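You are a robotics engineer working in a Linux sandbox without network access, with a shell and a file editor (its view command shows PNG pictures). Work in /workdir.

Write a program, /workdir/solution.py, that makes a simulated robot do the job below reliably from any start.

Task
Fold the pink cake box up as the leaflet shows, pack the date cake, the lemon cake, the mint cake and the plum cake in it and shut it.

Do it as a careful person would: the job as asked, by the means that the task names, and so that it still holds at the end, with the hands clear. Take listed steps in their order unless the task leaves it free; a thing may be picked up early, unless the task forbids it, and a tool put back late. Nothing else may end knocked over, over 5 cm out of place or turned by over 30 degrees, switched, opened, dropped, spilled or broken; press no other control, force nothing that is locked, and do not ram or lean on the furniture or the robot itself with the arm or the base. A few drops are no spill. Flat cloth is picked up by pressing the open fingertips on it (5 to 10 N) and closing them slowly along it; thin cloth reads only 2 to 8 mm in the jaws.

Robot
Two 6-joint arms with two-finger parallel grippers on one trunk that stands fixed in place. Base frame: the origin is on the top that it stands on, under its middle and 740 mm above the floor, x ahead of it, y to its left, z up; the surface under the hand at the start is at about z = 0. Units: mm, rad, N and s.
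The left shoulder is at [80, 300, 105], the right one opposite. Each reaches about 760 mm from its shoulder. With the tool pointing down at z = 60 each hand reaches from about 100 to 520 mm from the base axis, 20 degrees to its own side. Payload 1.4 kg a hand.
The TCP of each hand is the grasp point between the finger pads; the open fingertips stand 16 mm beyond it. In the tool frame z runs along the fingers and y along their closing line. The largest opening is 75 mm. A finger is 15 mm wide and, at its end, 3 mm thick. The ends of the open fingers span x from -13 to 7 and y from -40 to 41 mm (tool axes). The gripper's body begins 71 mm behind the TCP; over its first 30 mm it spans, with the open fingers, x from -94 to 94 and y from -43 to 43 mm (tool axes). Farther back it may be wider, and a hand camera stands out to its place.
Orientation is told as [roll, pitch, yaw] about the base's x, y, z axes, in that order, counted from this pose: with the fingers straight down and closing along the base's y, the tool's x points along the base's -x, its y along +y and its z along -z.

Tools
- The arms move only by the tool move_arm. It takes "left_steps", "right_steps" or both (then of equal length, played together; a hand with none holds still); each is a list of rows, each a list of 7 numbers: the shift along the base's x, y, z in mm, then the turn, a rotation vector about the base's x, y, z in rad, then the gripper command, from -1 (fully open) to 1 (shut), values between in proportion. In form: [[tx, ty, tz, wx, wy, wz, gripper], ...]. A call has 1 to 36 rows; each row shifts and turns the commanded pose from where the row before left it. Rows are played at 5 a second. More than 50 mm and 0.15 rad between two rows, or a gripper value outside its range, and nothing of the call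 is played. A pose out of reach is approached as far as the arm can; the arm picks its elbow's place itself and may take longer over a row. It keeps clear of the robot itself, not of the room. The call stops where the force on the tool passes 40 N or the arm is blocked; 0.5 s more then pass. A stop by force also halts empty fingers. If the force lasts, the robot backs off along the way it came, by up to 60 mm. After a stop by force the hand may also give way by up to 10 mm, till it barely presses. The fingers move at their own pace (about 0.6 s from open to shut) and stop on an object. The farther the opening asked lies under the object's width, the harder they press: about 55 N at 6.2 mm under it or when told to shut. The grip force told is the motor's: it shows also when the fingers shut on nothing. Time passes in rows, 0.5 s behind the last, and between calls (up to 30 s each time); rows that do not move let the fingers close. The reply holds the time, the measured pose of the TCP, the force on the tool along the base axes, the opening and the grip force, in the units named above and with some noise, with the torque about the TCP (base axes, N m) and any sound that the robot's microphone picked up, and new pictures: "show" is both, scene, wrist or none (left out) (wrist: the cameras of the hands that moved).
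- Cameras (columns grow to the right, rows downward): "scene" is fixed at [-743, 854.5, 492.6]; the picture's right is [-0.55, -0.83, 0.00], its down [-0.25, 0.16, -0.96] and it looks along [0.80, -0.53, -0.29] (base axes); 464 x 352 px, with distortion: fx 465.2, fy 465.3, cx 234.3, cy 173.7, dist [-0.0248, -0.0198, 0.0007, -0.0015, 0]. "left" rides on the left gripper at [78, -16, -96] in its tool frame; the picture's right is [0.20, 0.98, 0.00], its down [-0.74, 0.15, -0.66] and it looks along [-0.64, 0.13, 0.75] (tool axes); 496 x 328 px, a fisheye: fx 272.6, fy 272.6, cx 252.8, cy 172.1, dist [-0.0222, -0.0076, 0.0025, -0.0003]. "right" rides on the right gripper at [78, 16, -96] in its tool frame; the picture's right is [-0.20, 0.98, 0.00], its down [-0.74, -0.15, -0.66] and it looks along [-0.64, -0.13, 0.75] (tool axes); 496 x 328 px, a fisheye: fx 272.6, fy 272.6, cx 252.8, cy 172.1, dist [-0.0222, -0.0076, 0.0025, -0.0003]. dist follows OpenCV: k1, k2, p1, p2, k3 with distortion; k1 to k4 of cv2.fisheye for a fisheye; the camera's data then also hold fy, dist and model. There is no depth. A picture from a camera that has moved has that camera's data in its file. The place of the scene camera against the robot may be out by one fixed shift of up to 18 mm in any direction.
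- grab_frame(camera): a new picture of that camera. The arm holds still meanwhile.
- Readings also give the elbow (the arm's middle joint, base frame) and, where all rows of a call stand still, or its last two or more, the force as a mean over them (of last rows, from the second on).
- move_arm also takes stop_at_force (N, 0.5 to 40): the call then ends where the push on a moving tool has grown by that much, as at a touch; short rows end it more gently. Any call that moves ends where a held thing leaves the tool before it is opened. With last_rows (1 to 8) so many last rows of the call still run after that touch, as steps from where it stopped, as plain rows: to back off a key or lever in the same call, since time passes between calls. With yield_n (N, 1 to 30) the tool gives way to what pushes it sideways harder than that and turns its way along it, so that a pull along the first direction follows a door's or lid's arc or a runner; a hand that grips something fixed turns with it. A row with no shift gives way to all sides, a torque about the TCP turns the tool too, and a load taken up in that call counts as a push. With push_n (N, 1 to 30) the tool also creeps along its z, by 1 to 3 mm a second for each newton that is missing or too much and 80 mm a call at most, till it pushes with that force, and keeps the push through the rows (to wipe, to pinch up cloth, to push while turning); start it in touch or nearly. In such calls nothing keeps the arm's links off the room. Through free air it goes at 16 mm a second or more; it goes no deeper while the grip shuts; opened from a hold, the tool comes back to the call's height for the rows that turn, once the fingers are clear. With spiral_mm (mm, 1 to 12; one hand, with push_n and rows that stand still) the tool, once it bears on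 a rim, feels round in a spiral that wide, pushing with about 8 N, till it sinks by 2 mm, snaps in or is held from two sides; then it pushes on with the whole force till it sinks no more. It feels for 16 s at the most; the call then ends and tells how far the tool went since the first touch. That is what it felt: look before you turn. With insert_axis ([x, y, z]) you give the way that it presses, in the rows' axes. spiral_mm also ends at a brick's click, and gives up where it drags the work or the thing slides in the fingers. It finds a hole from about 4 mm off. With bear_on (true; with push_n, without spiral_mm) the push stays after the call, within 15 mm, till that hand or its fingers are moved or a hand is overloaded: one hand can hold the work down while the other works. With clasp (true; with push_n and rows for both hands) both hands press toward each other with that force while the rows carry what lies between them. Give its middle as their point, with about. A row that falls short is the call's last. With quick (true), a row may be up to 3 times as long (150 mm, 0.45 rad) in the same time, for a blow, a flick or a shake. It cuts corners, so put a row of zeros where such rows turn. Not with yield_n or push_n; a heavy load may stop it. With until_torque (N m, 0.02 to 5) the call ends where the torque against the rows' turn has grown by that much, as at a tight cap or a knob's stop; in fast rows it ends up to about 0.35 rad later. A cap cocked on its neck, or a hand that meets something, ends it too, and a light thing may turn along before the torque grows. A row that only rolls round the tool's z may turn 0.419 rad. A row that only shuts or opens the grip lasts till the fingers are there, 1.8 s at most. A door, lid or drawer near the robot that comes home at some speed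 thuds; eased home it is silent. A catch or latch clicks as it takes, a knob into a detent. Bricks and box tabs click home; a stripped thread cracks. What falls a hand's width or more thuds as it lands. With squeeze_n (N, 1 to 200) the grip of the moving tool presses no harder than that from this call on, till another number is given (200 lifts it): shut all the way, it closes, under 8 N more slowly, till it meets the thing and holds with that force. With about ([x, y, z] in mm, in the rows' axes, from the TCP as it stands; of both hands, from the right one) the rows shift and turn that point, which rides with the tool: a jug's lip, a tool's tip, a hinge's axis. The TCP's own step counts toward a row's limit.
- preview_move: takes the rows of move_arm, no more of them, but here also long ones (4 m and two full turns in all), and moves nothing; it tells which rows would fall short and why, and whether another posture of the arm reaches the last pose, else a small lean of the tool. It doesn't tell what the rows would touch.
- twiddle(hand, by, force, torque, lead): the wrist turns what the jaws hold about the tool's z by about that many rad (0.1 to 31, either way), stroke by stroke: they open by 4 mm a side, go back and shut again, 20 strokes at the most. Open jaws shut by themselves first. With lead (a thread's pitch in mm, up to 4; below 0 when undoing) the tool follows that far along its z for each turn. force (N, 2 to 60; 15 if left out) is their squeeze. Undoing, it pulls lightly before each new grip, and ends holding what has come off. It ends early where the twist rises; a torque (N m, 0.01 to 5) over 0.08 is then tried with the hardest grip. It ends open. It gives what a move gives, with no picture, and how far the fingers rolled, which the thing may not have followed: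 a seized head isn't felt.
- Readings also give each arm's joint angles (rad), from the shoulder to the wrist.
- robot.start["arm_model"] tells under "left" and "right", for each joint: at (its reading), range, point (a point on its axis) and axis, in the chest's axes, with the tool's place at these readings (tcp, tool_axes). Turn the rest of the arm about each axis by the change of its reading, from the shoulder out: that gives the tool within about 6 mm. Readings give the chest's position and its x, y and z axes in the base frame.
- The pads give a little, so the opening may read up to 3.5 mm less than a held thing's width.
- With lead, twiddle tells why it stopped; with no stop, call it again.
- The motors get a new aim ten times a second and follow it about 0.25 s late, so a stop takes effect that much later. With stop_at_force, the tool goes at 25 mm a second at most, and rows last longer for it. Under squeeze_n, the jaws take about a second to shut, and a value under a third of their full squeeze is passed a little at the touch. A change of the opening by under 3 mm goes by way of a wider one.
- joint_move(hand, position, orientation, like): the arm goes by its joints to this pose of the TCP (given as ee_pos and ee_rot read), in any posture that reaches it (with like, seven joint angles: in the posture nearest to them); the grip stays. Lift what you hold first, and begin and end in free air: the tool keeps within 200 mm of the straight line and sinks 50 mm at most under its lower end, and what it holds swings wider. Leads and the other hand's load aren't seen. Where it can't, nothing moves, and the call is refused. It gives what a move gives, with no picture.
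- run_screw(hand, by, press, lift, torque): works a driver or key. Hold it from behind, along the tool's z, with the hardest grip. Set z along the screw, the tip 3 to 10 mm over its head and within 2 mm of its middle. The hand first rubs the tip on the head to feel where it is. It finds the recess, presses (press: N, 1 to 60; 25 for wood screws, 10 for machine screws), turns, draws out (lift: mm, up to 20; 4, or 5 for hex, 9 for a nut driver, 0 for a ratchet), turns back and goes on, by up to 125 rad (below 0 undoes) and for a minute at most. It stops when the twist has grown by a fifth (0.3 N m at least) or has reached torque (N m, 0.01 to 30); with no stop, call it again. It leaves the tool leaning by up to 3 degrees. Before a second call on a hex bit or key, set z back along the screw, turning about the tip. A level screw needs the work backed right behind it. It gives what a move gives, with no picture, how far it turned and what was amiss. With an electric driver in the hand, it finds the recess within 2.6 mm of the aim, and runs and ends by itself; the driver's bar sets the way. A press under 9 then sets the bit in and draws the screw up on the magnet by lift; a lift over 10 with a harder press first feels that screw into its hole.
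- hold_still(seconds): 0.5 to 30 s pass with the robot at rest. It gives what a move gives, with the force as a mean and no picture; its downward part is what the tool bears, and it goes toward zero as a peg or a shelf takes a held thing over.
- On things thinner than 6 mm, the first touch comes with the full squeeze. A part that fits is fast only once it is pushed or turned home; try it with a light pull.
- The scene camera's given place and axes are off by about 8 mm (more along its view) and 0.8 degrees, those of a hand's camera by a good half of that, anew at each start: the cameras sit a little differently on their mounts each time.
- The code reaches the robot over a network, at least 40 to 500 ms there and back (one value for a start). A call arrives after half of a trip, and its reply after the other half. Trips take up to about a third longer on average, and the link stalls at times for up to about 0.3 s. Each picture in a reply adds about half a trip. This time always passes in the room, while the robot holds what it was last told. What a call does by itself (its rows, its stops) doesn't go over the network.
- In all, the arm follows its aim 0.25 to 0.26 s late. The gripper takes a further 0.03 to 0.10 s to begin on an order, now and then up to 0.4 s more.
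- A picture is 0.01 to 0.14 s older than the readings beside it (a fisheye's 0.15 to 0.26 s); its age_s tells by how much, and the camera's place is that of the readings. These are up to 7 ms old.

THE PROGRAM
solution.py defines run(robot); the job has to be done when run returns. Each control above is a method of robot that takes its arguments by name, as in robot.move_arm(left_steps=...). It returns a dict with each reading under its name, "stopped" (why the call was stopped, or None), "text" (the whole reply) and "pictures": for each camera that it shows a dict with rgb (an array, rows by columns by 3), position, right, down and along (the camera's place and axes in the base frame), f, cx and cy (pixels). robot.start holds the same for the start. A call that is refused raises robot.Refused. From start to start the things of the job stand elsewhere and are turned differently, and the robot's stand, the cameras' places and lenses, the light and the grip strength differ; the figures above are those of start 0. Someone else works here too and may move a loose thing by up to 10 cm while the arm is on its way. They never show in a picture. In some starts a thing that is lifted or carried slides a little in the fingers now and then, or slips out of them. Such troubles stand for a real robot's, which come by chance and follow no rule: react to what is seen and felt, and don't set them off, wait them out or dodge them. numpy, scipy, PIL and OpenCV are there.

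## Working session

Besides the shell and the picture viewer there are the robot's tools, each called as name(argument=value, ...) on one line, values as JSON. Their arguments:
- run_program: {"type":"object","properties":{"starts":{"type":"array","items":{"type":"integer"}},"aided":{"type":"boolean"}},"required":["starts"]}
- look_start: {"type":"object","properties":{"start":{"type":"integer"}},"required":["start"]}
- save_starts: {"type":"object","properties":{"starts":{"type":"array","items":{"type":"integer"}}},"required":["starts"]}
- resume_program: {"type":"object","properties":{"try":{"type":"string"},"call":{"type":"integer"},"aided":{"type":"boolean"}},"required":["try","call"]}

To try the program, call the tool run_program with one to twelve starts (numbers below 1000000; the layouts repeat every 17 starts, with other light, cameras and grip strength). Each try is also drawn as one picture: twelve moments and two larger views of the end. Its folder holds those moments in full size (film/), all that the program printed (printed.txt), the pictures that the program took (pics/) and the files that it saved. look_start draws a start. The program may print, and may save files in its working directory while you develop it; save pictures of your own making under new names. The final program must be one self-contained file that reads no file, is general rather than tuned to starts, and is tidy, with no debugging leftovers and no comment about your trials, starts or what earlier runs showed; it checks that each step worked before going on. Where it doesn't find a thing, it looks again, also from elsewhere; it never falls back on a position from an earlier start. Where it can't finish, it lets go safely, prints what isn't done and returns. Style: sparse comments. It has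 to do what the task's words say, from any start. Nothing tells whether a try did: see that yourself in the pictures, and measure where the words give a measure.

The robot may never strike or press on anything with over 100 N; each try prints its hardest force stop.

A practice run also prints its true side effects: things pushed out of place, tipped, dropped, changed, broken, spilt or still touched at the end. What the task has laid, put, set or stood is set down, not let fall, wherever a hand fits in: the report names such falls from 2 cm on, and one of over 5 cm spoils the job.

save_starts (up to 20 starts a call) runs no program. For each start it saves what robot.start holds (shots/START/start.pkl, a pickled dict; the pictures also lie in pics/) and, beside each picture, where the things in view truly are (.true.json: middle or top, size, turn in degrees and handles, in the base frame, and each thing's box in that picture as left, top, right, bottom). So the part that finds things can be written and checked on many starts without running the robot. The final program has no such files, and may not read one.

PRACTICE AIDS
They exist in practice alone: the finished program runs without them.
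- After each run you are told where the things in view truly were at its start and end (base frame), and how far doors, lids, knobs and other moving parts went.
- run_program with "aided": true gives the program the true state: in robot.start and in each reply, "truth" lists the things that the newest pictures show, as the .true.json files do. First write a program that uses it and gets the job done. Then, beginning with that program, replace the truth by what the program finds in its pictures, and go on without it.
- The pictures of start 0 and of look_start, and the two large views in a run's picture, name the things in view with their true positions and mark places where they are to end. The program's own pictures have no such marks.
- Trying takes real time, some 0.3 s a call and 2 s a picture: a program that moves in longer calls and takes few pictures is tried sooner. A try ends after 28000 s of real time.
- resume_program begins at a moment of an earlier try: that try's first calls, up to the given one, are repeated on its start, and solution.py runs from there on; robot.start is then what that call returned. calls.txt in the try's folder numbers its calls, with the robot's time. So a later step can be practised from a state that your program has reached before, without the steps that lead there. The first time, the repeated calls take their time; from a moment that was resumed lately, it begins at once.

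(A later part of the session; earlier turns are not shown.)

```bash
cd /workdir && wc src/*.py && cat src/job.py
```

```text
   219   1069   9475 src/arms.py
    64    408   2936 src/box.py
   144   1252   8324 src/cakes.py
    68    421   2781 src/cam.py
   122   1028   8657 src/dev.py
    93    702   4605 src/find.py
   211   1150  10635 src/hands.py
   365   1820  17592 src/job.py
   173    929   5838 src/kin.py
   217   1556  11257 src/plan.py
    61    495   2972 src/prim.py
   132    923   6387 src/room.py
   241   2062  14776 src/see.py
    66    360   3151 src/survey.py
     6     25    235 src/t1.py
    35    277   2114 src/t2.py
    46    222   1946 src/t3.py
   287   2309  14981 src/ways.py
  2550  17008 128662 total


# crease: the angle that it must keep, how far it is bent for that at first and at most
BENDS = {'side+': (76, 133, 138), 'side-': (76, 133, 138), 'wing+': (88, 153, 166), 'wing-': (88, 153, 166), 'tuck': (66, 126, 136)}
TRAY = 'front', 'top', 'inner', 'side+', 'side-', 'fear+', 'fear-'


class Job(Survey):
    """Each step does one piece of its work and looks at the result; it returns True once nothing is left to do."""

    def __init__(self, robot):
        super().__init__(robot)
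        self.tops, self.packed, self.rounds, self.raised = {name: top for name, (_, top, _) in BENDS.items()}, {}, 0, False
        ears = 'fear+', 'fear-', 'bear+', 'bear-'
        self.steps = [(what, step, name) for what, step, names in (
            ('folding the sides up', Job.fold_flap, ('side+', 'side-')), ('folding the ears in', Job.fold_ear, ears),
            ('rolling the front wall in', Job.fold_front, ('front',)), ("folding the lid's wings and flap up", Job.fold_flap, ('wing+', 'wing-', 'tuck')),
            ('raising the back wall', Job.fold_back, ('back',)), ('packing the cakes', Job.pack, (1, 2, 3, 4)),
            ('shutting the lid', Job.shut, ('lid',))) for name in names]

    def work(self):
        while self.steps:
            self.achieve(*self.steps[0][1:])
            del self.steps[0]

    def achieve(self, step, name):
        trouble, self.setbacks = None, 0
        for self.rounds in range(10):
            try:
                if trouble:
                    self.recover(name)
                    trouble = None
                if step(self, name):
                    return
                self.setbacks += self.rounds > 0
            except Trouble as error:
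                trouble, self.setbacks = error, self.setbacks + 1
        raise trouble or Trouble('the card does not stay as it is folded')

    def withdraw(self):
        """Lets go of everything and lifts both hands clear."""
        for arm in sorted(self.arms.values(), key=lambda arm: arm is self.holding):
            arm.laden = False
            self.retreat(arm, 0 if arm.opening < 1 else min(arm.opening + 25, WIDE))
        self.holding = None
        for arm in self.arms.values():
            with suppress(Trouble):
                self.park(arm)

    def recover(self, name):
        self.withdraw()
        names = [name] if name in PANELS and name not in self.belief.fixed else []
        self.after(self.arms[nearer_side(self.B[:3, 3])], 15, **{name: (self.angles[name], 25) for name in names})

    def after(self, arm, shift=4, **expected):
        """Looks at what a piece of work has done; expected: crease -> (angle, doubt)."""
        self.belief.suspect()
        self.belief.stir(shift, creases=2)
        for name, (angle, doubt) in expected.items():
            self.belief.expect(name, angle, doubt)
        return self.see(arm, *[name for name in expected if expected[name][1] > 8])

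    def nudge(self, arm, H, down, against):
        """Brings a pad against a flat panel's edge; returns the crease's frame as the finger has felt it."""
        self.approach(arm, down.placed(H))
        arm.follow(down.placed(H))
        H = pose(np.clip(arm.miss[2], -8, 8) * Z) @ H
        arm.follow(against.placed(H))
        return pose(np.clip(arm.miss, -8, 8)) @ H

    def pry(self, name):
        w, middle, _ = FLAPS[name]
        arm, (R, push) = self.begin(pry_task(name, self.angles))
        start = self.B
        for _ in range(3):
            H = self.nudge(arm, self.B @ crease(name, middle), *nudge_way(w, R, push))
            arm.follow(pry_way(w, R, push).placed(H))
            self.after(arm, **{name: (20, 20)}, **({'top': (8, 10)} if name == 'front' else {}))
            if self.gapes(name) or apart(start, self.B, 150) > 25:
                break

    def gapes(self, name):
        if name == 'front':
            return front_edge(*self.front_state())[2] > 28 or self.front_state()[1] > 60
        return FLAPS[name][0] * np.sin(min(self.angles[name], 90) * DEG) > 17

    def sweep(self, name, top):
        w, middle, _ = FLAPS[name]
        arm, R = self.begin(sweep_task(name, self.angles, top))
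        H = self.B @ crease(name, middle)
        (stages, back), extra = sweep_way(w, R, self.angles[name], top), 0
        for stage in stages:
            arm.follow(stage.placed(H, extra))
            extra = extra + arm.settle()
        self.robot.hold_still(seconds=6)
        arm.follow(back.placed(H))
        ears = {ear: (self.angles[ear] - 3, 8) for ear in PANELS if PANELS[ear][0] == name}
        self.after(arm, **{name: (0.6 * top, 20)}, **ears)

    def fold_flap(self, name):
        least, _, most = BENDS[name]
        if self.angles[name] >= least - self.setbacks:
            return True
        if not self.gapes(name):
            self.pry(name)
        if self.gapes(name):
            self.sweep(name, self.tops[name])
            if self.angles[name] > least - 25:
                self.tops[name] = min(self.tops[name] + np.clip((least + 4 - self.angles[name]) / 0.6, 0, 18), most)

    def fold_ear(self, name):
        side = PANELS[name][0]
        if self.angles[name] > (80 if name[0] == 'f' else 87) - self.setbacks:
            return True
        arm, style = self.begin(ear_task(name, self.angles))
        there, back = ear_way(name, *style)
        self.insist(arm, there.placed(self.B), squeeze_n=28)
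        self.robot.hold_still(seconds=5)
        self.insist(arm, back.placed(self.B))
        self.after(arm, 10, **{name: (0.58 * style[2], 20), side: (self.angles[side], 6)})

    def front_state(self):
        return self.angles['front'], self.angles['top'] + self.angles['inner']

    def fold_front(self, name):
        front, bend = self.front_state()
        if front > 75 and bend > 150:
            if sum(arm.clicks for arm in self.arms.values()) < 2:
                arm, R = self.begin(seat_task(self.angles))
                arm.follow(seat_way(R).placed(self.B @ crease(name)))
            for part in TRAY:
                self.belief.expect(part, 90, 0.5)
            return True
        if not self.gapes(name):
            self.pry(name)
        if self.gapes(name):
            self.roll_front()

    def roll_front(self):
        front, bend = self.front_state()
        broken = front > 9 and bend > 15

        def whole(*style):
            first = [roll_way(*style, front, bend)] if broken else [crimp_way(*style, front, bend), roll_way(*style, 35, 38)]
            return joined(*first, fork_way(*style), seat_way(lean(0, *style)))

        arm, style = self.begin(front_task(whole, self.angles))
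        if not broken:
            self.insist(arm, crimp_way(*style, front, bend).placed(self.B @ crease('front')), squeeze_n=28)
            self.after(arm, front=(35, 12), top=(38, 15))
            if min(self.front_state()) <= 15:
                return
            self.approach(arm, roll_way(*style, *self.front_state()).placed(self.B @ crease('front')))
        H = self.B @ crease('front')
        arm.follow(roll_way(*style, *self.front_state()).placed(H), squeeze_n=200)
        self.robot.hold_still(seconds=30)
        close, stroke, leave = pinch_way(*style)
        for opening in 38, 52:
            self.insist(arm, fork_way(*style, opening)[:3].placed(H))
            if arm.tip()[2] < 40:
                break
        self.insist(arm, fork_way(*style)[3:].placed(H))
        if arm.tip()[2] > 27:
            raise Trouble('the jaws sit on the front wall')
        self.insist(arm, close.placed(H))
        for _ in range(3):
            if arm.opening > 10.5:
                self.insist(arm, joined(fork_way(*style)[-1:], close).placed(H))
        self.insist(arm, stroke.placed(H), squeeze_n=6)
        self.insist(arm, leave.placed(H))
        self.insist(arm, seat_way(lean(0, *style), 6).placed(H), squeeze_n=200)
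        self.belief.suspect(front=50, top=50, inner=55)
        self.after(arm, front=(90, 20), top=(90, 8), inner=(90, 20))

    def fold_back(self, name):
        total = self.angles[name] + self.angles['lid']
        if self.raised and total > 42:
            return True
        if total < 17:
            for wing in 'wing+', 'wing-':
                if self.angles[wing] < 83 and not self.rounds:
                    self.sweep(wing, self.tops[wing])
            arm, style = self.begin(tilt_task(self.angles))
            (there, back), expected = tilt_way(*style), dict(back=(25, 12), lid=(0, 3))
        else:
            arm, style = self.begin(raise_task(self.angles))
            (there, back), expected, self.raised = raise_way(style, self.angles), dict(back=(45, 12), lid=(12, 8)), True
        self.insist(arm, there.placed(self.B), squeeze_n=200)
        self.robot.hold_still(seconds=7)
        self.insist(arm, back.placed(self.B))
        self.after(arm, 10, **expected)

    @property
    def cakes(self):
        return {name: self.B @ self.packed[name] if name in self.packed else self.room.cakes[name] for name in FLAVOURS}

    def glance(self, arm):
        """A new picture; if it should show the box and does not, the box is sought first."""
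        sight = self.snap(arm)
        self.belief.stir(2)
        if self.belief.update(sight) < 0.45 and norm(apply(inv(self.B), arm.tip())[:2]) < 130:
            self.see(arm)
            return self.snap(arm)
        return sight

    def spot_cakes(self, arm, sought):
        """Notes where the cakes in a new picture lie; returns the sought one's pose as seen, or None."""
        def search(name, reach):
            C, (share,) = locate(name, [sight], self.belief, seeds(self.cakes[name][:3, 3], reach, 10, (0, 45)), (6, 6, 3, 0.3))
            return share + 0.17 * (name == sought and reach == 30), turned_like(C, self.cakes[name])

        sight, found = self.glance(arm), {}
        camera = forward(arm.side, sight.q + self.belief.offsets(arm.side))[0] @ arm.seat
        for name, last in self.cakes.items():
            due = name not in self.packed and sight.shows(sight.view.project(apply(last, 30 * CORNERS), camera), 200).all()
            share, C = search(name, 30)
            if share < (0.55 if name == sought else 0.35 if due else -1):
                share, C = max((share, C), search(name, 350 if name == sought else 130), key=lambda find: find[0])
            if share > 0.35:
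                found[name] = C
                self.note_cake(name, C, C[:3, 3] + CAKE * Z - camera[:3, 3])
        return found.get(sought)

    def note_cake(self, name, C, ray=-Z):
        inside = np.abs(apply(inv(self.B), C[:3, 3])[:2]).max() < 66
        support = CARD if inside else BOARD[2] * (self.room.from_board(C[:3, 3] * (1, 1, 0)) < 0)
        lies = C[2, 3] < support + 14
        C = pose((support - C[2, 3]) * lies * (ray / ray[2] if inside else Z)) @ C
        for table in self.packed, self.room.cakes:
            table.pop(name, None)
        if inside and lies:
            self.packed[name] = inv(self.B) @ C
        else:
            self.room.cakes[name] = C

    def find_cake(self, name):
        """Looks for a cake where it was last, then elsewhere."""
        last, box, board = (T[:3, 3] for T in (self.cakes[name], self.B, self.room.board))
        for target in last, (box + last) / 2, box, board, *(last + 90 * ring(4)):
            arm = self.arms[nearer_side(target)]
            with suppress(Trouble):
                self.look_at(arm, target + CAKE * Z)
            if self.spot_cakes(arm, name) is not None:
                return
        raise Trouble(f'the {name} cake is not to be seen')

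    def pack(self, count):
        astray = [name for name, C in self.packed.items() if under_flaps(C) > 2 * self.setbacks]
        if len(self.packed) >= count and not astray:
            return True
        self.let_go()
        name = min(astray or self.room.cakes, key=lambda name: min(norm(self.cakes[name][:3, 3] - foot) for foot in FOOT.values()))
        if self.rounds == 0 and count == 1 or self.setbacks > 1 and not astray:
            self.find_cake(name)
            with suppress(Stuck):
                self.arrange(pack_task(self.room, self.angles))
        for _ in range(6):
            others = [T for other, T in self.cakes.items() if other != name]
            plan = plan_packing(self.room, self.cakes[name], others)
            if plan:
                return self.carry(name, *plan)
            plan = plan_shove(self.room, self.cakes[name], others)
            shift = self.reach_for(self.arms[plan.side], name, plan.way)
            if shift is not None:
                self.arms[plan.side].follow(plan.way.placed(pose(apply(shift, plan.B[:3, 3]) - plan.B[:3, 3])))
                for loose in list(self.room.cakes):
                    self.find_cake(loose)

    def reach_for(self, arm, name, way):
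        """Goes to where a way begins and looks; returns how the cake lies against the plan, or None if that is too far off."""
        planned = self.cakes[name]
        self.clear_for(arm.side, way)
        self.approach(arm, way)
        C = self.spot_cakes(arm, name)
        if C is None:
            self.find_cake(name)
        elif apart(C, planned, CAKE[0]) < 30:
            C[2, 3] = planned[2, 3] + np.clip(0.5 * (C[2, 3] - planned[2, 3]), -4, 4)
            if inverse(arm.side, C @ inv(planned) @ way.poses()[0])[1] > -0.06:
                return C @ inv(planned)

    def carry(self, name, side, place, pick, drop):
        arm, grasp, B = self.arms[side], inv(pick) @ self.cakes[name], self.B
        above = [Way(points=[waypoint(lifted(side, T), 62 if name in self.packed else WIDE)]) for T in (pick, drop)]
        shift = self.reach_for(arm, name, joined(*above))
        if shift is None:
            return
        pick = shift @ pick
        tip, top = apply(pick, TIP), apply(lifted(side, pick), TIP)
        arm.follow(above[0][:].to((tip + top) / 2, R=pick[:3, :3]).to(tip, speed=8).to(opening=52).to(shut=True).to().to().to().to()[1:], squeeze_n=20)
        if not 46 < arm.opening < 62:
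            raise Trouble(f'the {name} cake was missed')
        arm.laden = True
        try:
            arm.follow(Way(pick[:3, :3]).to(top, speed=12))
            self.approach(arm, above[1])
            sight, held = self.glance(arm), arm.T @ grasp
            if apart(B, self.B, 60) > 20:
                raise Trouble('the box has moved')
            seen, (share,) = locate(name, [sight], self.belief, seeds(held[:3, 3], 8, 8, [heading(held) / DEG]), (4, 4, 4, 0.05))
            slid = np.clip(seen[:3, 3] - held[:3, 3], -15, 15) * (share > 0.15)
            place, drop = (self.B @ inv(B) @ T for T in (place, pose(-slid) @ drop))
            outward = self.B[:3, :2] @ np.sign((inv(self.B) @ place)[:2, 3])
            if not any(self.lower(arm, pose(aside * outward) @ drop) for aside in (0, 5, 9)):
                raise Trouble(f'something lies under the {name} cake')
            self.release(arm)
            self.note_cake(name, place)
        except Trouble:
            if arm.opening > 40 and arm.laden:
                arm.follow(Way(points=[waypoint(lifted(side, arm.T), 52)]))
                self.approach(arm, above[0])
                self.lower(arm, pick)
                self.release(arm)
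            arm.laden = False
            self.retreat(arm, WIDE, 80)
        self.find_cake(name)

    @staticmethod
    def lower(arm, T):
        """Sets a held cake down; returns whether it got all the way."""
        tip = apply(T, TIP)
        arm.follow(Way(T[:3, :3], 52).to(tip + 25 * Z, speed=12).to(tip, 3 * T[2, 2] ** 3 * Z, speed=6).to())
        return arm.miss[2] < 9

    @staticmethod
    def release(arm):
        arm.laden = False
        top = apply(lifted(arm.side, tool_pose(arm.at)), TIP)
        arm.follow(Way(points=[arm.at]).to(opening=arm.opening + 7.5).to().to().to(top, speed=12)[1:])

    def shut(self, name):
        total = self.angles['back'] + self.angles[name]
        if total > 175 - self.setbacks:
            return True
        plan = self.arrange(shut_task(self.angles))
        arm, style, R = self.arms[plan.side], plan.way.style, (inv(plan.B) @ plan.hold)[:3, :3]
        self.clear_for(arm.side, plan.way.placed(self.B))
        waiting = guide_way(R, 72, self.angles['tuck']).placed(self.B @ pose(10 * X))
        self.clear_for(arm.other.side, waiting)
        self.approach(arm.other, waiting)
        if not self.arrive(arm, plan.way):
            return
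        B, lag = self.B, 0
        arm.follow(reach_behind(style, self.angles, max(total, 160)).placed(B))
        if total < 167:
            self.after(arm.other, back=(89, 2), lid=(70, 6))
            lag = 160 - self.angles['back'] - self.angles[name]
            if lag > 18:
                raise Trouble('the lid sticks')
            arm.follow(push_way(style, 0, 160, 162 + lag, 0.8).placed(B))
            self.after(arm.other, lid=(72, 3))
            guide = guide_way(R, self.angles[name], self.angles['tuck']).placed(self.B)
            self.approach(arm.other, guide)
            arm.other.follow(guide)
            arm.follow(push_way(style, 0, 162 + lag, 172 + lag, 4).placed(B))
            arm.other.follow(guide[1::-1])
        way = push_way(style, 0, 172 + lag, 180 + lag, 5)
        arm.follow(way.placed(B))
        self.robot.hold_still(seconds=12)
        arm.follow(way[-1:].to().to(way.last['p'] + 70 * Z).placed(B))
        self.withdraw()
        self.robot.hold_still(seconds=15)
        self.belief.suspect(back=55, lid=55)
        self.look_at(arm, apply(self.B, vec(40, 0, 48)))
        self.after(arm, 8, back=(88, 8), lid=(90, 20))
```

```bash
cd /workdir && cat src/ways.py
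```

```text
SPRING, TORQUE = 2.6, 190.0
# name: width, middle along the crease, push on its edge (N)
FLAPS = {'side+': (48, 0, 14.5), 'side-': (48, 0, 14.5), 'front': (99, 0, 10), 'wing+': (38.5, -14, 14.5), 'wing-': (38.5, 14, 14.5), 'tuck': (40, 0, 14.5)}


def lean(t, flip, pitch=0):
    """In a crease's frame: the jaws close across the crease, the fingers point inward by t and toward the camera's side by pitch."""
    return rot(-t * DEG * X) @ rot(np.pi * flip * Z) @ rot(pitch * DEG * Y) @ DOWN


def arc(a):
    return vec(0, np.cos(a * DEG), np.sin(a * DEG)), vec(0, -np.sin(a * DEG), np.cos(a * DEG))


def corner_drop(pitch):
    return 5.4 * abs(np.sin(pitch * DEG))


def half_tip(R, direction):
    return np.abs(direction @ R) @ (5.4, 2, 0)


EDGE_TURNS = [(lean(t, flip, pitch), cost + (t != -7) * 2) for t, flip in product((-7, -2, -13), (0, 1))
              for pitch, cost in ((0, 0), (-15, 0), (-30, 2), (12, 1), (25, 5))]


def nudge_way(w, R, push):
    """The shut fingers come down on the table beside a flat panel; then their overhanging flank presses on its edge."""
    low = half_tip(R, Z) * Z
    down = Way(R).to((0, w + 15, 70)).to((0, w + 15, 20)).to((w + 14) * Y + low, -2 * Z, speed=6)
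    return down, down[-1:].to(w * Y + low, (0, -3, -2), speed=8).to((w + 3) * Y + low, (0, -push / 2, -2)).to(force=(0, -push, -2))[1:]


def pry_way(w, R, push):
    """Friction takes the edge up with the rising fingers until the push on it makes the crease give."""
    foot = vec(0, w + 3, half_tip(R, Z))
    if w > 60:
        way = Way(R).to(foot + 0.7 * w * Z, -push * Y, speed=3).to((0, 10, 0.75 * w), -3 * Y, speed=12).to(force=-3 * Y).to(force=-3 * Y)
    else:
        way = Way(R).to(foot + 0.4 * w * Z, -push * Y, speed=2.5).to(foot + 0.58 * w * Z, -push * Y, speed=1.5).to(force=-push * Y).to(force=-push * Y)
    return way.to((0, w, 0.7 * w), speed=30).to((0, w + 15, 70))


def sweep_way(w, R, start, top):
    """The shut fingers wedge under a raised panel, push it past upright and press it down, stage by stage; then they let it rise."""
    def behind(a, strain):
        out, up = arc(max(a, 85))
        p = w * arc(a)[0] - (13 + max(70 - a, 0) / 8) * out - (1.5 + half_tip(R, up)) * up + 1.5 * Z
        return np.maximum(p, (0, -w, 2 + half_tip(R, Z))), min(SPRING * strain, TORQUE) * w / 48 / (w - 13) * up

    first = behind(start, 0)[0] + 14 * Y
    stages, back = [Way(R).to(first * Y + (w + 20) * Z).to(first, speed=20), Way(R), Way(R)], Way(R)
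    for way, low, high in zip(stages, (start, 100, 50 + top / 2), (100, 50 + top / 2, top)):
        for a in np.linspace(low, high, int((high - low) / 14) + 2)[1:]:
            way.to(*behind(a, a - start), speed=10)
    for strain in 45, 30, 15, 0:
        back.to(*behind(top - 64 + strain, strain), speed=15)
    return stages, back.to((0, 24, w + 25), speed=30)


def spots_on(name, inset=16, step=24):
    corners = np.array(PANELS[name][3])
    low, high = corners.min(0) + inset, corners.max(0) - inset
    xs, ys = (np.linspace(a, b, int((b - a) / step) + 1) for a, b in zip(low, high))
    return np.array([(x, y, CARD) for x in xs for y in ys])


def flap_spots(name, asides):
    spots = np.array([(aside, -inward, CARD) for aside in asides for inward in (25, 45, 65, 85, 105)])
    return apply(crease(name, FLAPS[name][1]), spots), np.abs(spots[:, 0]) / 15


def pry_task(name, angles):
    w, middle, push = FLAPS[name]
    H = crease(name, middle)
    ways = [joined(*nudge_way(w, R, share * push), pry_way(w, R, share * push)).placed(H).offered((R, share * push), cost + 30 * (1 - share))
            for R, cost in EDGE_TURNS for share in (1, 0.85)]
    spots, costs = flap_spots(name, [0])
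    return Task(clear_ways(ways, angles, carried(name)), [dict(angles, **{name: 45})], spots, push * (0.45 * H[:3, 1] - 1.3 * Z), costs)


def sweep_task(name, angles, top):
    w, middle, _ = FLAPS[name]
    H = crease(name, middle)
    ways = []
    for t, pitch, roll in product((15, 30), (0, 20, -20), (0, 90, 180)):
        R = rot(-t * DEG * X) @ rot(pitch * DEG * Y) @ rot(roll * DEG * Z) @ DOWN
        ways.append(joined(*sweep_way(w, R, angles[name], top)[0]).placed(H).offered(R, abs(pitch) / 10 + (roll != 90) * (45 - t) / 10))
    spots, costs = flap_spots(name, range(-50, 51, 25))
    return Task(clear_ways(ways, angles, carried(name)), [dict(angles, **{name: a}) for a in (45, 90, top)], spots, 2 * H[:3, 1] - 14 * Z, costs)


def clear_ways(ways, angles, touched):
    """Those ways that keep the hand off the raised panels that it is not to touch."""
    names, kept = [name for name in raised_panels(angles) if name not in touched], []
    for way in ways:
        gap = (from_panels(hand_spheres(way.poses(), way.openings()), angles, names) - RADII[:-10]).min()
        if gap > -2:
            kept.append(way.offered(way.style, way.cost + max(8 - gap, 0)))
    return kept


def ear_way(name, flip, start, top):
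    """The jaws take an ear from above and turn it, which leaves its side upright; then they lead it back and let go."""
    def turn(way, first, last, upright=86):
        for a in np.linspace(first, last, int(abs(last - first) / 14) + 2):
            T = panel_frames({name: a, PANELS[name][0]: upright})[name] @ grip
            way.to(T[:3, 3], R=T[:3, :3], speed=10)
        return way

    (x, y), out = PANELS[name][1:3]
    grip = pose((x + 38 * out[0], np.sign(y) * 110, CARD / 2), frame(-np.sign(y) * Y, (1 - 2 * flip) * Z))
    there = turn(Way(None, 3).to(shut=True), start, top + 3)[1:]
    back = turn(there[-1:], top, max(top - 60, top / 2), 89)[1:]
    first = there.points[0]
    way = Way(first['R'], 56).to(first['p'] + 55 * Z).to(first['p'], speed=15).to(opening=3).to(shut=True).to().to().to()
    return joined(way, there), back.to(opening=30, shut=False).to().to(back.last['p'] + 55 * Z, speed=20)


EAR_BEND = {'f': 150, 'b': 160}


def ear_task(name, angles):
    now, goal = angles[name], EAR_BEND[name[0]]
    styles = [(flip, now + ahead, top) for flip, ahead, top in product((0, 1), (0, 10 + 12 * (now > 30)), (goal, 125, 100, 75, 50)) if top > 2 * now + 40 or top == goal]
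    ways = [joined(*ear_way(name, *style)).offered(style, (style[2] < goal) * (9 - style[2] / 30) + (style[1] - now) / 12) for style in styles]
    spots = np.vstack([spots_on(panel, 22, 30) for panel in ('base', 'lid', 'back', 'front', 'inner') if panel not in raised_panels(angles)])
    lever = norm(spots - vec(*PANELS[name][1], CARD))
    return Task(clear_ways(ways, angles, (name, 'side' + name[-1])), [angles, dict(angles, **{name: 140})], spots[lever > 100], -14 * Z)


def front_edge(front, bend):
    """The inner wall's edge in the front crease's frame."""
    return 1.5 * Z + 47.5 * arc(front)[0] + 7.5 * arc(front + min(bend, 95))[0] + 44 * arc(front + bend)[0]


def crimp_way(flip, pitch, front, bend, depth=24):
    """The jaws draw the inner wall upright, take it and lead it outward or inward, to break whichever crease is still stiff."""
    def held(a, tilt, pull):
        p = front_edge(a, 90 + tilt - a) - depth * arc(90 + tilt)[0] + corner_drop(pitch) * Z
        return way.to(p, -pull * arc(a)[1] - 2 * max(pull, 0) * arc(a)[0], R=lean(-tilt, flip, pitch), speed=10)

    if bend > 15:
        states, taken, leads = [(front, b) for b in range(int(bend) + 15, 76, 15)], front, ((25, 4, -3), (50, 8, -3), (70, 10, -3), (70, 10, -3), (42, 4, 0))
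    else:
        states, taken, leads = [(a, 14) for a in range(int(front) + 10, 65, 15)], 76, ((62, 3, 3), (48, 6, 4), *[(34, 8, 5)] * 3, (48, -6, 0))
    lowest = vec(0, 0, 4 + corner_drop(pitch))
    first = np.maximum(front_edge(front, bend) + 14 * Y - 18 * Z, lowest)
    way = Way(lean(0, flip, pitch), 62, 1 - 2 * flip).to(first + 50 * Z).to(first, speed=20)
    for state in states:
        way.to(np.maximum(front_edge(*state) - 20 * Z, lowest), -2 * Y, speed=12)
    held(taken, 0, -3).to(force=-2 * Y, opening=3).to(force=-2 * Y, shut=True).to().to()
    for lead in leads:
        held(*lead)
    return way.to().to(finger=0, opening=40, shut=False).to().to(way.last['p'] + 50 * Z, speed=25)


def roll_way(flip, pitch, front, bend, depth=24):
    """The inner finger leads the inner wall over and presses it down on the ears."""
    def behind(front, bend):
        out, up = arc(max(front + bend, 85))
        return np.maximum(front_edge(front, bend) - depth * out - 2 * up + 3 * Y + low, (0, -99, 6))

    low = corner_drop(pitch) * Z
    first = behind(front, bend) + 16 * Y
    way = Way(lean(15, flip, pitch), 50, 2 * flip - 1).to(first + 45 * Z).to(first, speed=20)
    for a in np.linspace(front, 86, 4)[1:]:
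        way.to(behind(a, bend + 0.3 * (a - front)), -2 * Y, speed=12)
    for y, z, pull, press, opening, t in (-25, 61, -2, 2, 46, 12), (-24, 52, -1, 6, 38, 6), (-16, 50, 2, 8, 34, 4):
        way.to(vec(0, y, z) + low, (0, pull, -press), R=lean(t, flip, pitch), opening=opening, speed=6)
    return way


def fork_way(flip, pitch, opening=38):
    """The half open jaws go down over both walls as far as the floor."""
    way = Way(lean(0, flip, pitch), opening, 2 * flip - 1).to((0, -28, 53), (0, -2, -3), speed=6).to((0, -27, 46), -12 * Z).to((0, -26, 35), -10.5 * Z)
    return way.to((0, -24, 8), -7 * Z, opening=27).to((0, -23, 6), -7 * Z)


def pinch_way(flip, pitch):
    """The jaws close the double wall; then, with a light grip, they stroke the tabs into their slots; then they press the ridge."""
    R, floor = lean(0, flip, pitch), vec(0, -4, 4 + corner_drop(pitch))
    close = Way(R, 27).to(floor + vec(0, -7, 11)).to().to(floor + 11 * Z, shut=True, opening=9, speed=4).to().to()
    stroke = close[-1:].to().to(floor, -14 * Z, speed=3).to(force=-14 * Z)
    leave = Way(R, 30).to(floor, -6 * Z).to(force=-3 * Z).to(floor + 75 * Z, speed=20)
    return close, stroke, leave


def seat_way(R, opening=0):
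    top = vec(0, -5, 50)
    way = Way(R, opening).to(top + 35 * Z).to(top + 8 * Z).to(top, -4 * Z, speed=5)
    return way.to(force=-24 * Z).to(force=-24 * Z).to().to(top + 35 * Z, speed=20)


def seat_task(angles):
    turns = [(rot(t * DEG * X) @ rot(pitch * DEG * Y) @ rot(roll * DEG * Z) @ DOWN, (abs(t) + abs(pitch)) / 6) for t, pitch, roll in product((0, 12, -12), (0, 15, -15), (90, 270))]
    return Task([seat_way(R).placed(crease('front')).offered(R, cost) for R, cost in turns], [angles])


def front_task(make, angles):
    H = crease('front')
    ways = [make(flip, pitch).placed(H).offered((flip, pitch), abs(pitch + 10) / 10)
            for flip in (0, 1) for pitch in (0, 15, 30, -15, -30)]
    spots = np.vstack([spots_on('base', 30, 22), spots_on('lid', 30, 30)])
    return Task(clear_ways(ways, angles, ('front', 'top', 'inner', 'fear+', 'fear-')), [angles, dict(angles, front=90, top=90, inner=0)],
                spots, 2 * X - 16 * Z, np.abs(spots[:, 1]) / 20 + np.clip(-spots[:, 0], 0, 90) / 15)


def wall_grip(name, along, t, flip, pitch):
    """The fingertips' pose when the jaws hold a raised wall from above."""
    return crease(name, along) @ pose((0, -4 * (name == 'front'), 25), lean(t, flip, pitch))


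def tilt_way(grip, top):
    """The jaws take a wall and tilt the tray about the back wall's crease, which breaks it; then they set the tray down."""
    def turn(way, first, last):
        for a in np.linspace(first, last, 7):
            T = turn_about(vec(-86.5, 0, 1.5), -a * DEG * Y) @ grip
            way.to(T[:3, 3], R=rot(-min(a / 4, 3) * DEG * Y) @ T[:3, :3], speed=12)
        return way

    tip = grip[:3, 3]
    there = turn(Way(grip[:3, :3], 50).to(tip + 55 * Z).to(tip, speed=12).to(opening=12).to(shut=True).to().to().to(), 0, top)
    return there, turn(there[-1:], top, 0).to().to(opening=50, shut=False).to().to(tip + 55 * Z, speed=20)


def tilt_task(angles):
    places = ('front', 0), ('side+', -35), ('side-', 35)
    styles = [(wall_grip(*place, 0, flip, pitch), top) for place, flip, pitch, top in product(places, (0, 1), (0, 20, -20), (62, 50))]
    ways = [joined(*tilt_way(*style)).offered(style, (62 - style[1]) / 3) for style in styles]
    return Task(ways, [angles])


def push_way(style, lid, first, last, force=0.0):
    """The shut fingers go along behind the lid while its angle and the back wall's together go from first to last.

    A lid that is bent already is pushed near its crease, so that its wings pass over the ears."""
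    (bearing, tilts, roll), way = style, Way()
    contact = ((115, 160), (-268, -220)) if lid < 30 else ((150, 160), (-155, -220))
    for total in np.linspace(first, last, int(abs(last - first) / 10) + 2):
        F = panel_frames({'back': min(total - lid, 90), 'lid': max(total - 90, lid)})['lid']
        R = rot(bearing * DEG * Z) @ rot(-np.interp(total, (45, 160), tilts) * DEG * Y) @ rot(roll * DEG * Z) @ DOWN
        p = apply(F, vec(np.interp(total, *contact), np.interp(total, (40, 90), (-45, -15)) * np.sin(bearing * DEG), 0))
        sunk = half_tip(R, F[:3, 2]) + 35 * max(0.1 - R[:, 2] @ F[:3, 2], 0)
        way.to(p - sunk * F[:3, 2], force * F[:3, 2], R=R, speed=15)
    return way


def reach_behind(style, angles, last):
    way = push_way(style, angles['lid'], angles['back'] + angles['lid'] - 6, last, 0.8)
    first = way.points[0]
    return joined(Way(first['R']).to(first['p'] - 60 * first['R'][:, 2]), way)


def raise_way(style, angles):
    back = push_way(style, angles['lid'], 120, 45)
    return reach_behind(style, angles, 120), back.to(back.last['p'] - 40 * back.last['R'][:, 2])


PUSHES = list(product((0, 30, -30, 55, -55, 80, -80), ((70, 45), (65, 20), (40, 15)), (0, 90, -90)))


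def raise_task(angles):
    ways = [joined(*raise_way(style, angles)).offered(style, abs(style[0]) / 25) for style in PUSHES]
    spots = spots_on('base', 30, 22)
    return Task(ways, [angles, dict(angles, back=60), dict(angles, back=90), dict(angles, back=90, lid=30)], spots[spots[:, 0] < 50], -12 * Z)


def guide_way(R, lid, tuck):
    """The fingertips push the tuck flap in above the front wall and go down with it."""
    def against(lid, angle):
        F = panel_frames({'back': 90, 'lid': lid, 'tuck': angle})['tuck']
        return apply(F, vec(-322, -15 * R[1, 2], -half_tip(R, F[:3, 2]))), (angle > tuck) * (10 + SPRING * (angle - tuck)) / 25 * F[:3, 2]

    first = against(lid, tuck)[0]
    return Way(R).to(first + 40 * X).to(first + 8 * X).to(*against(lid, 102), speed=4).to(*against(80, 102))


def shut_task(angles):
    ways = [reach_behind(style, angles, 180).to(force=-8 * Z).offered(style, abs(style[0]) / 25) for style in PUSHES]
    task = Task(ways, [angles, dict(angles, back=90)], vec(70, 0, 60)[None], -3 * X)
    turns = [rot(t * DEG * Y) @ rot(pitch * DEG * X) @ rot(roll * DEG * Z) @ DOWN
             for (t, roll), pitch in product(((18, 0), (28, 0), (30, 90), (30, -90), (42, 90), (42, -90)), (0, 25, -25, 45, -45))]
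    task.holds = np.array([pose((68 + half_tip(R, X), -15 * R[1, 2], 57 + half_tip(R, Z)), R) @ pose(-TIP) for R in turns])
    return task
```

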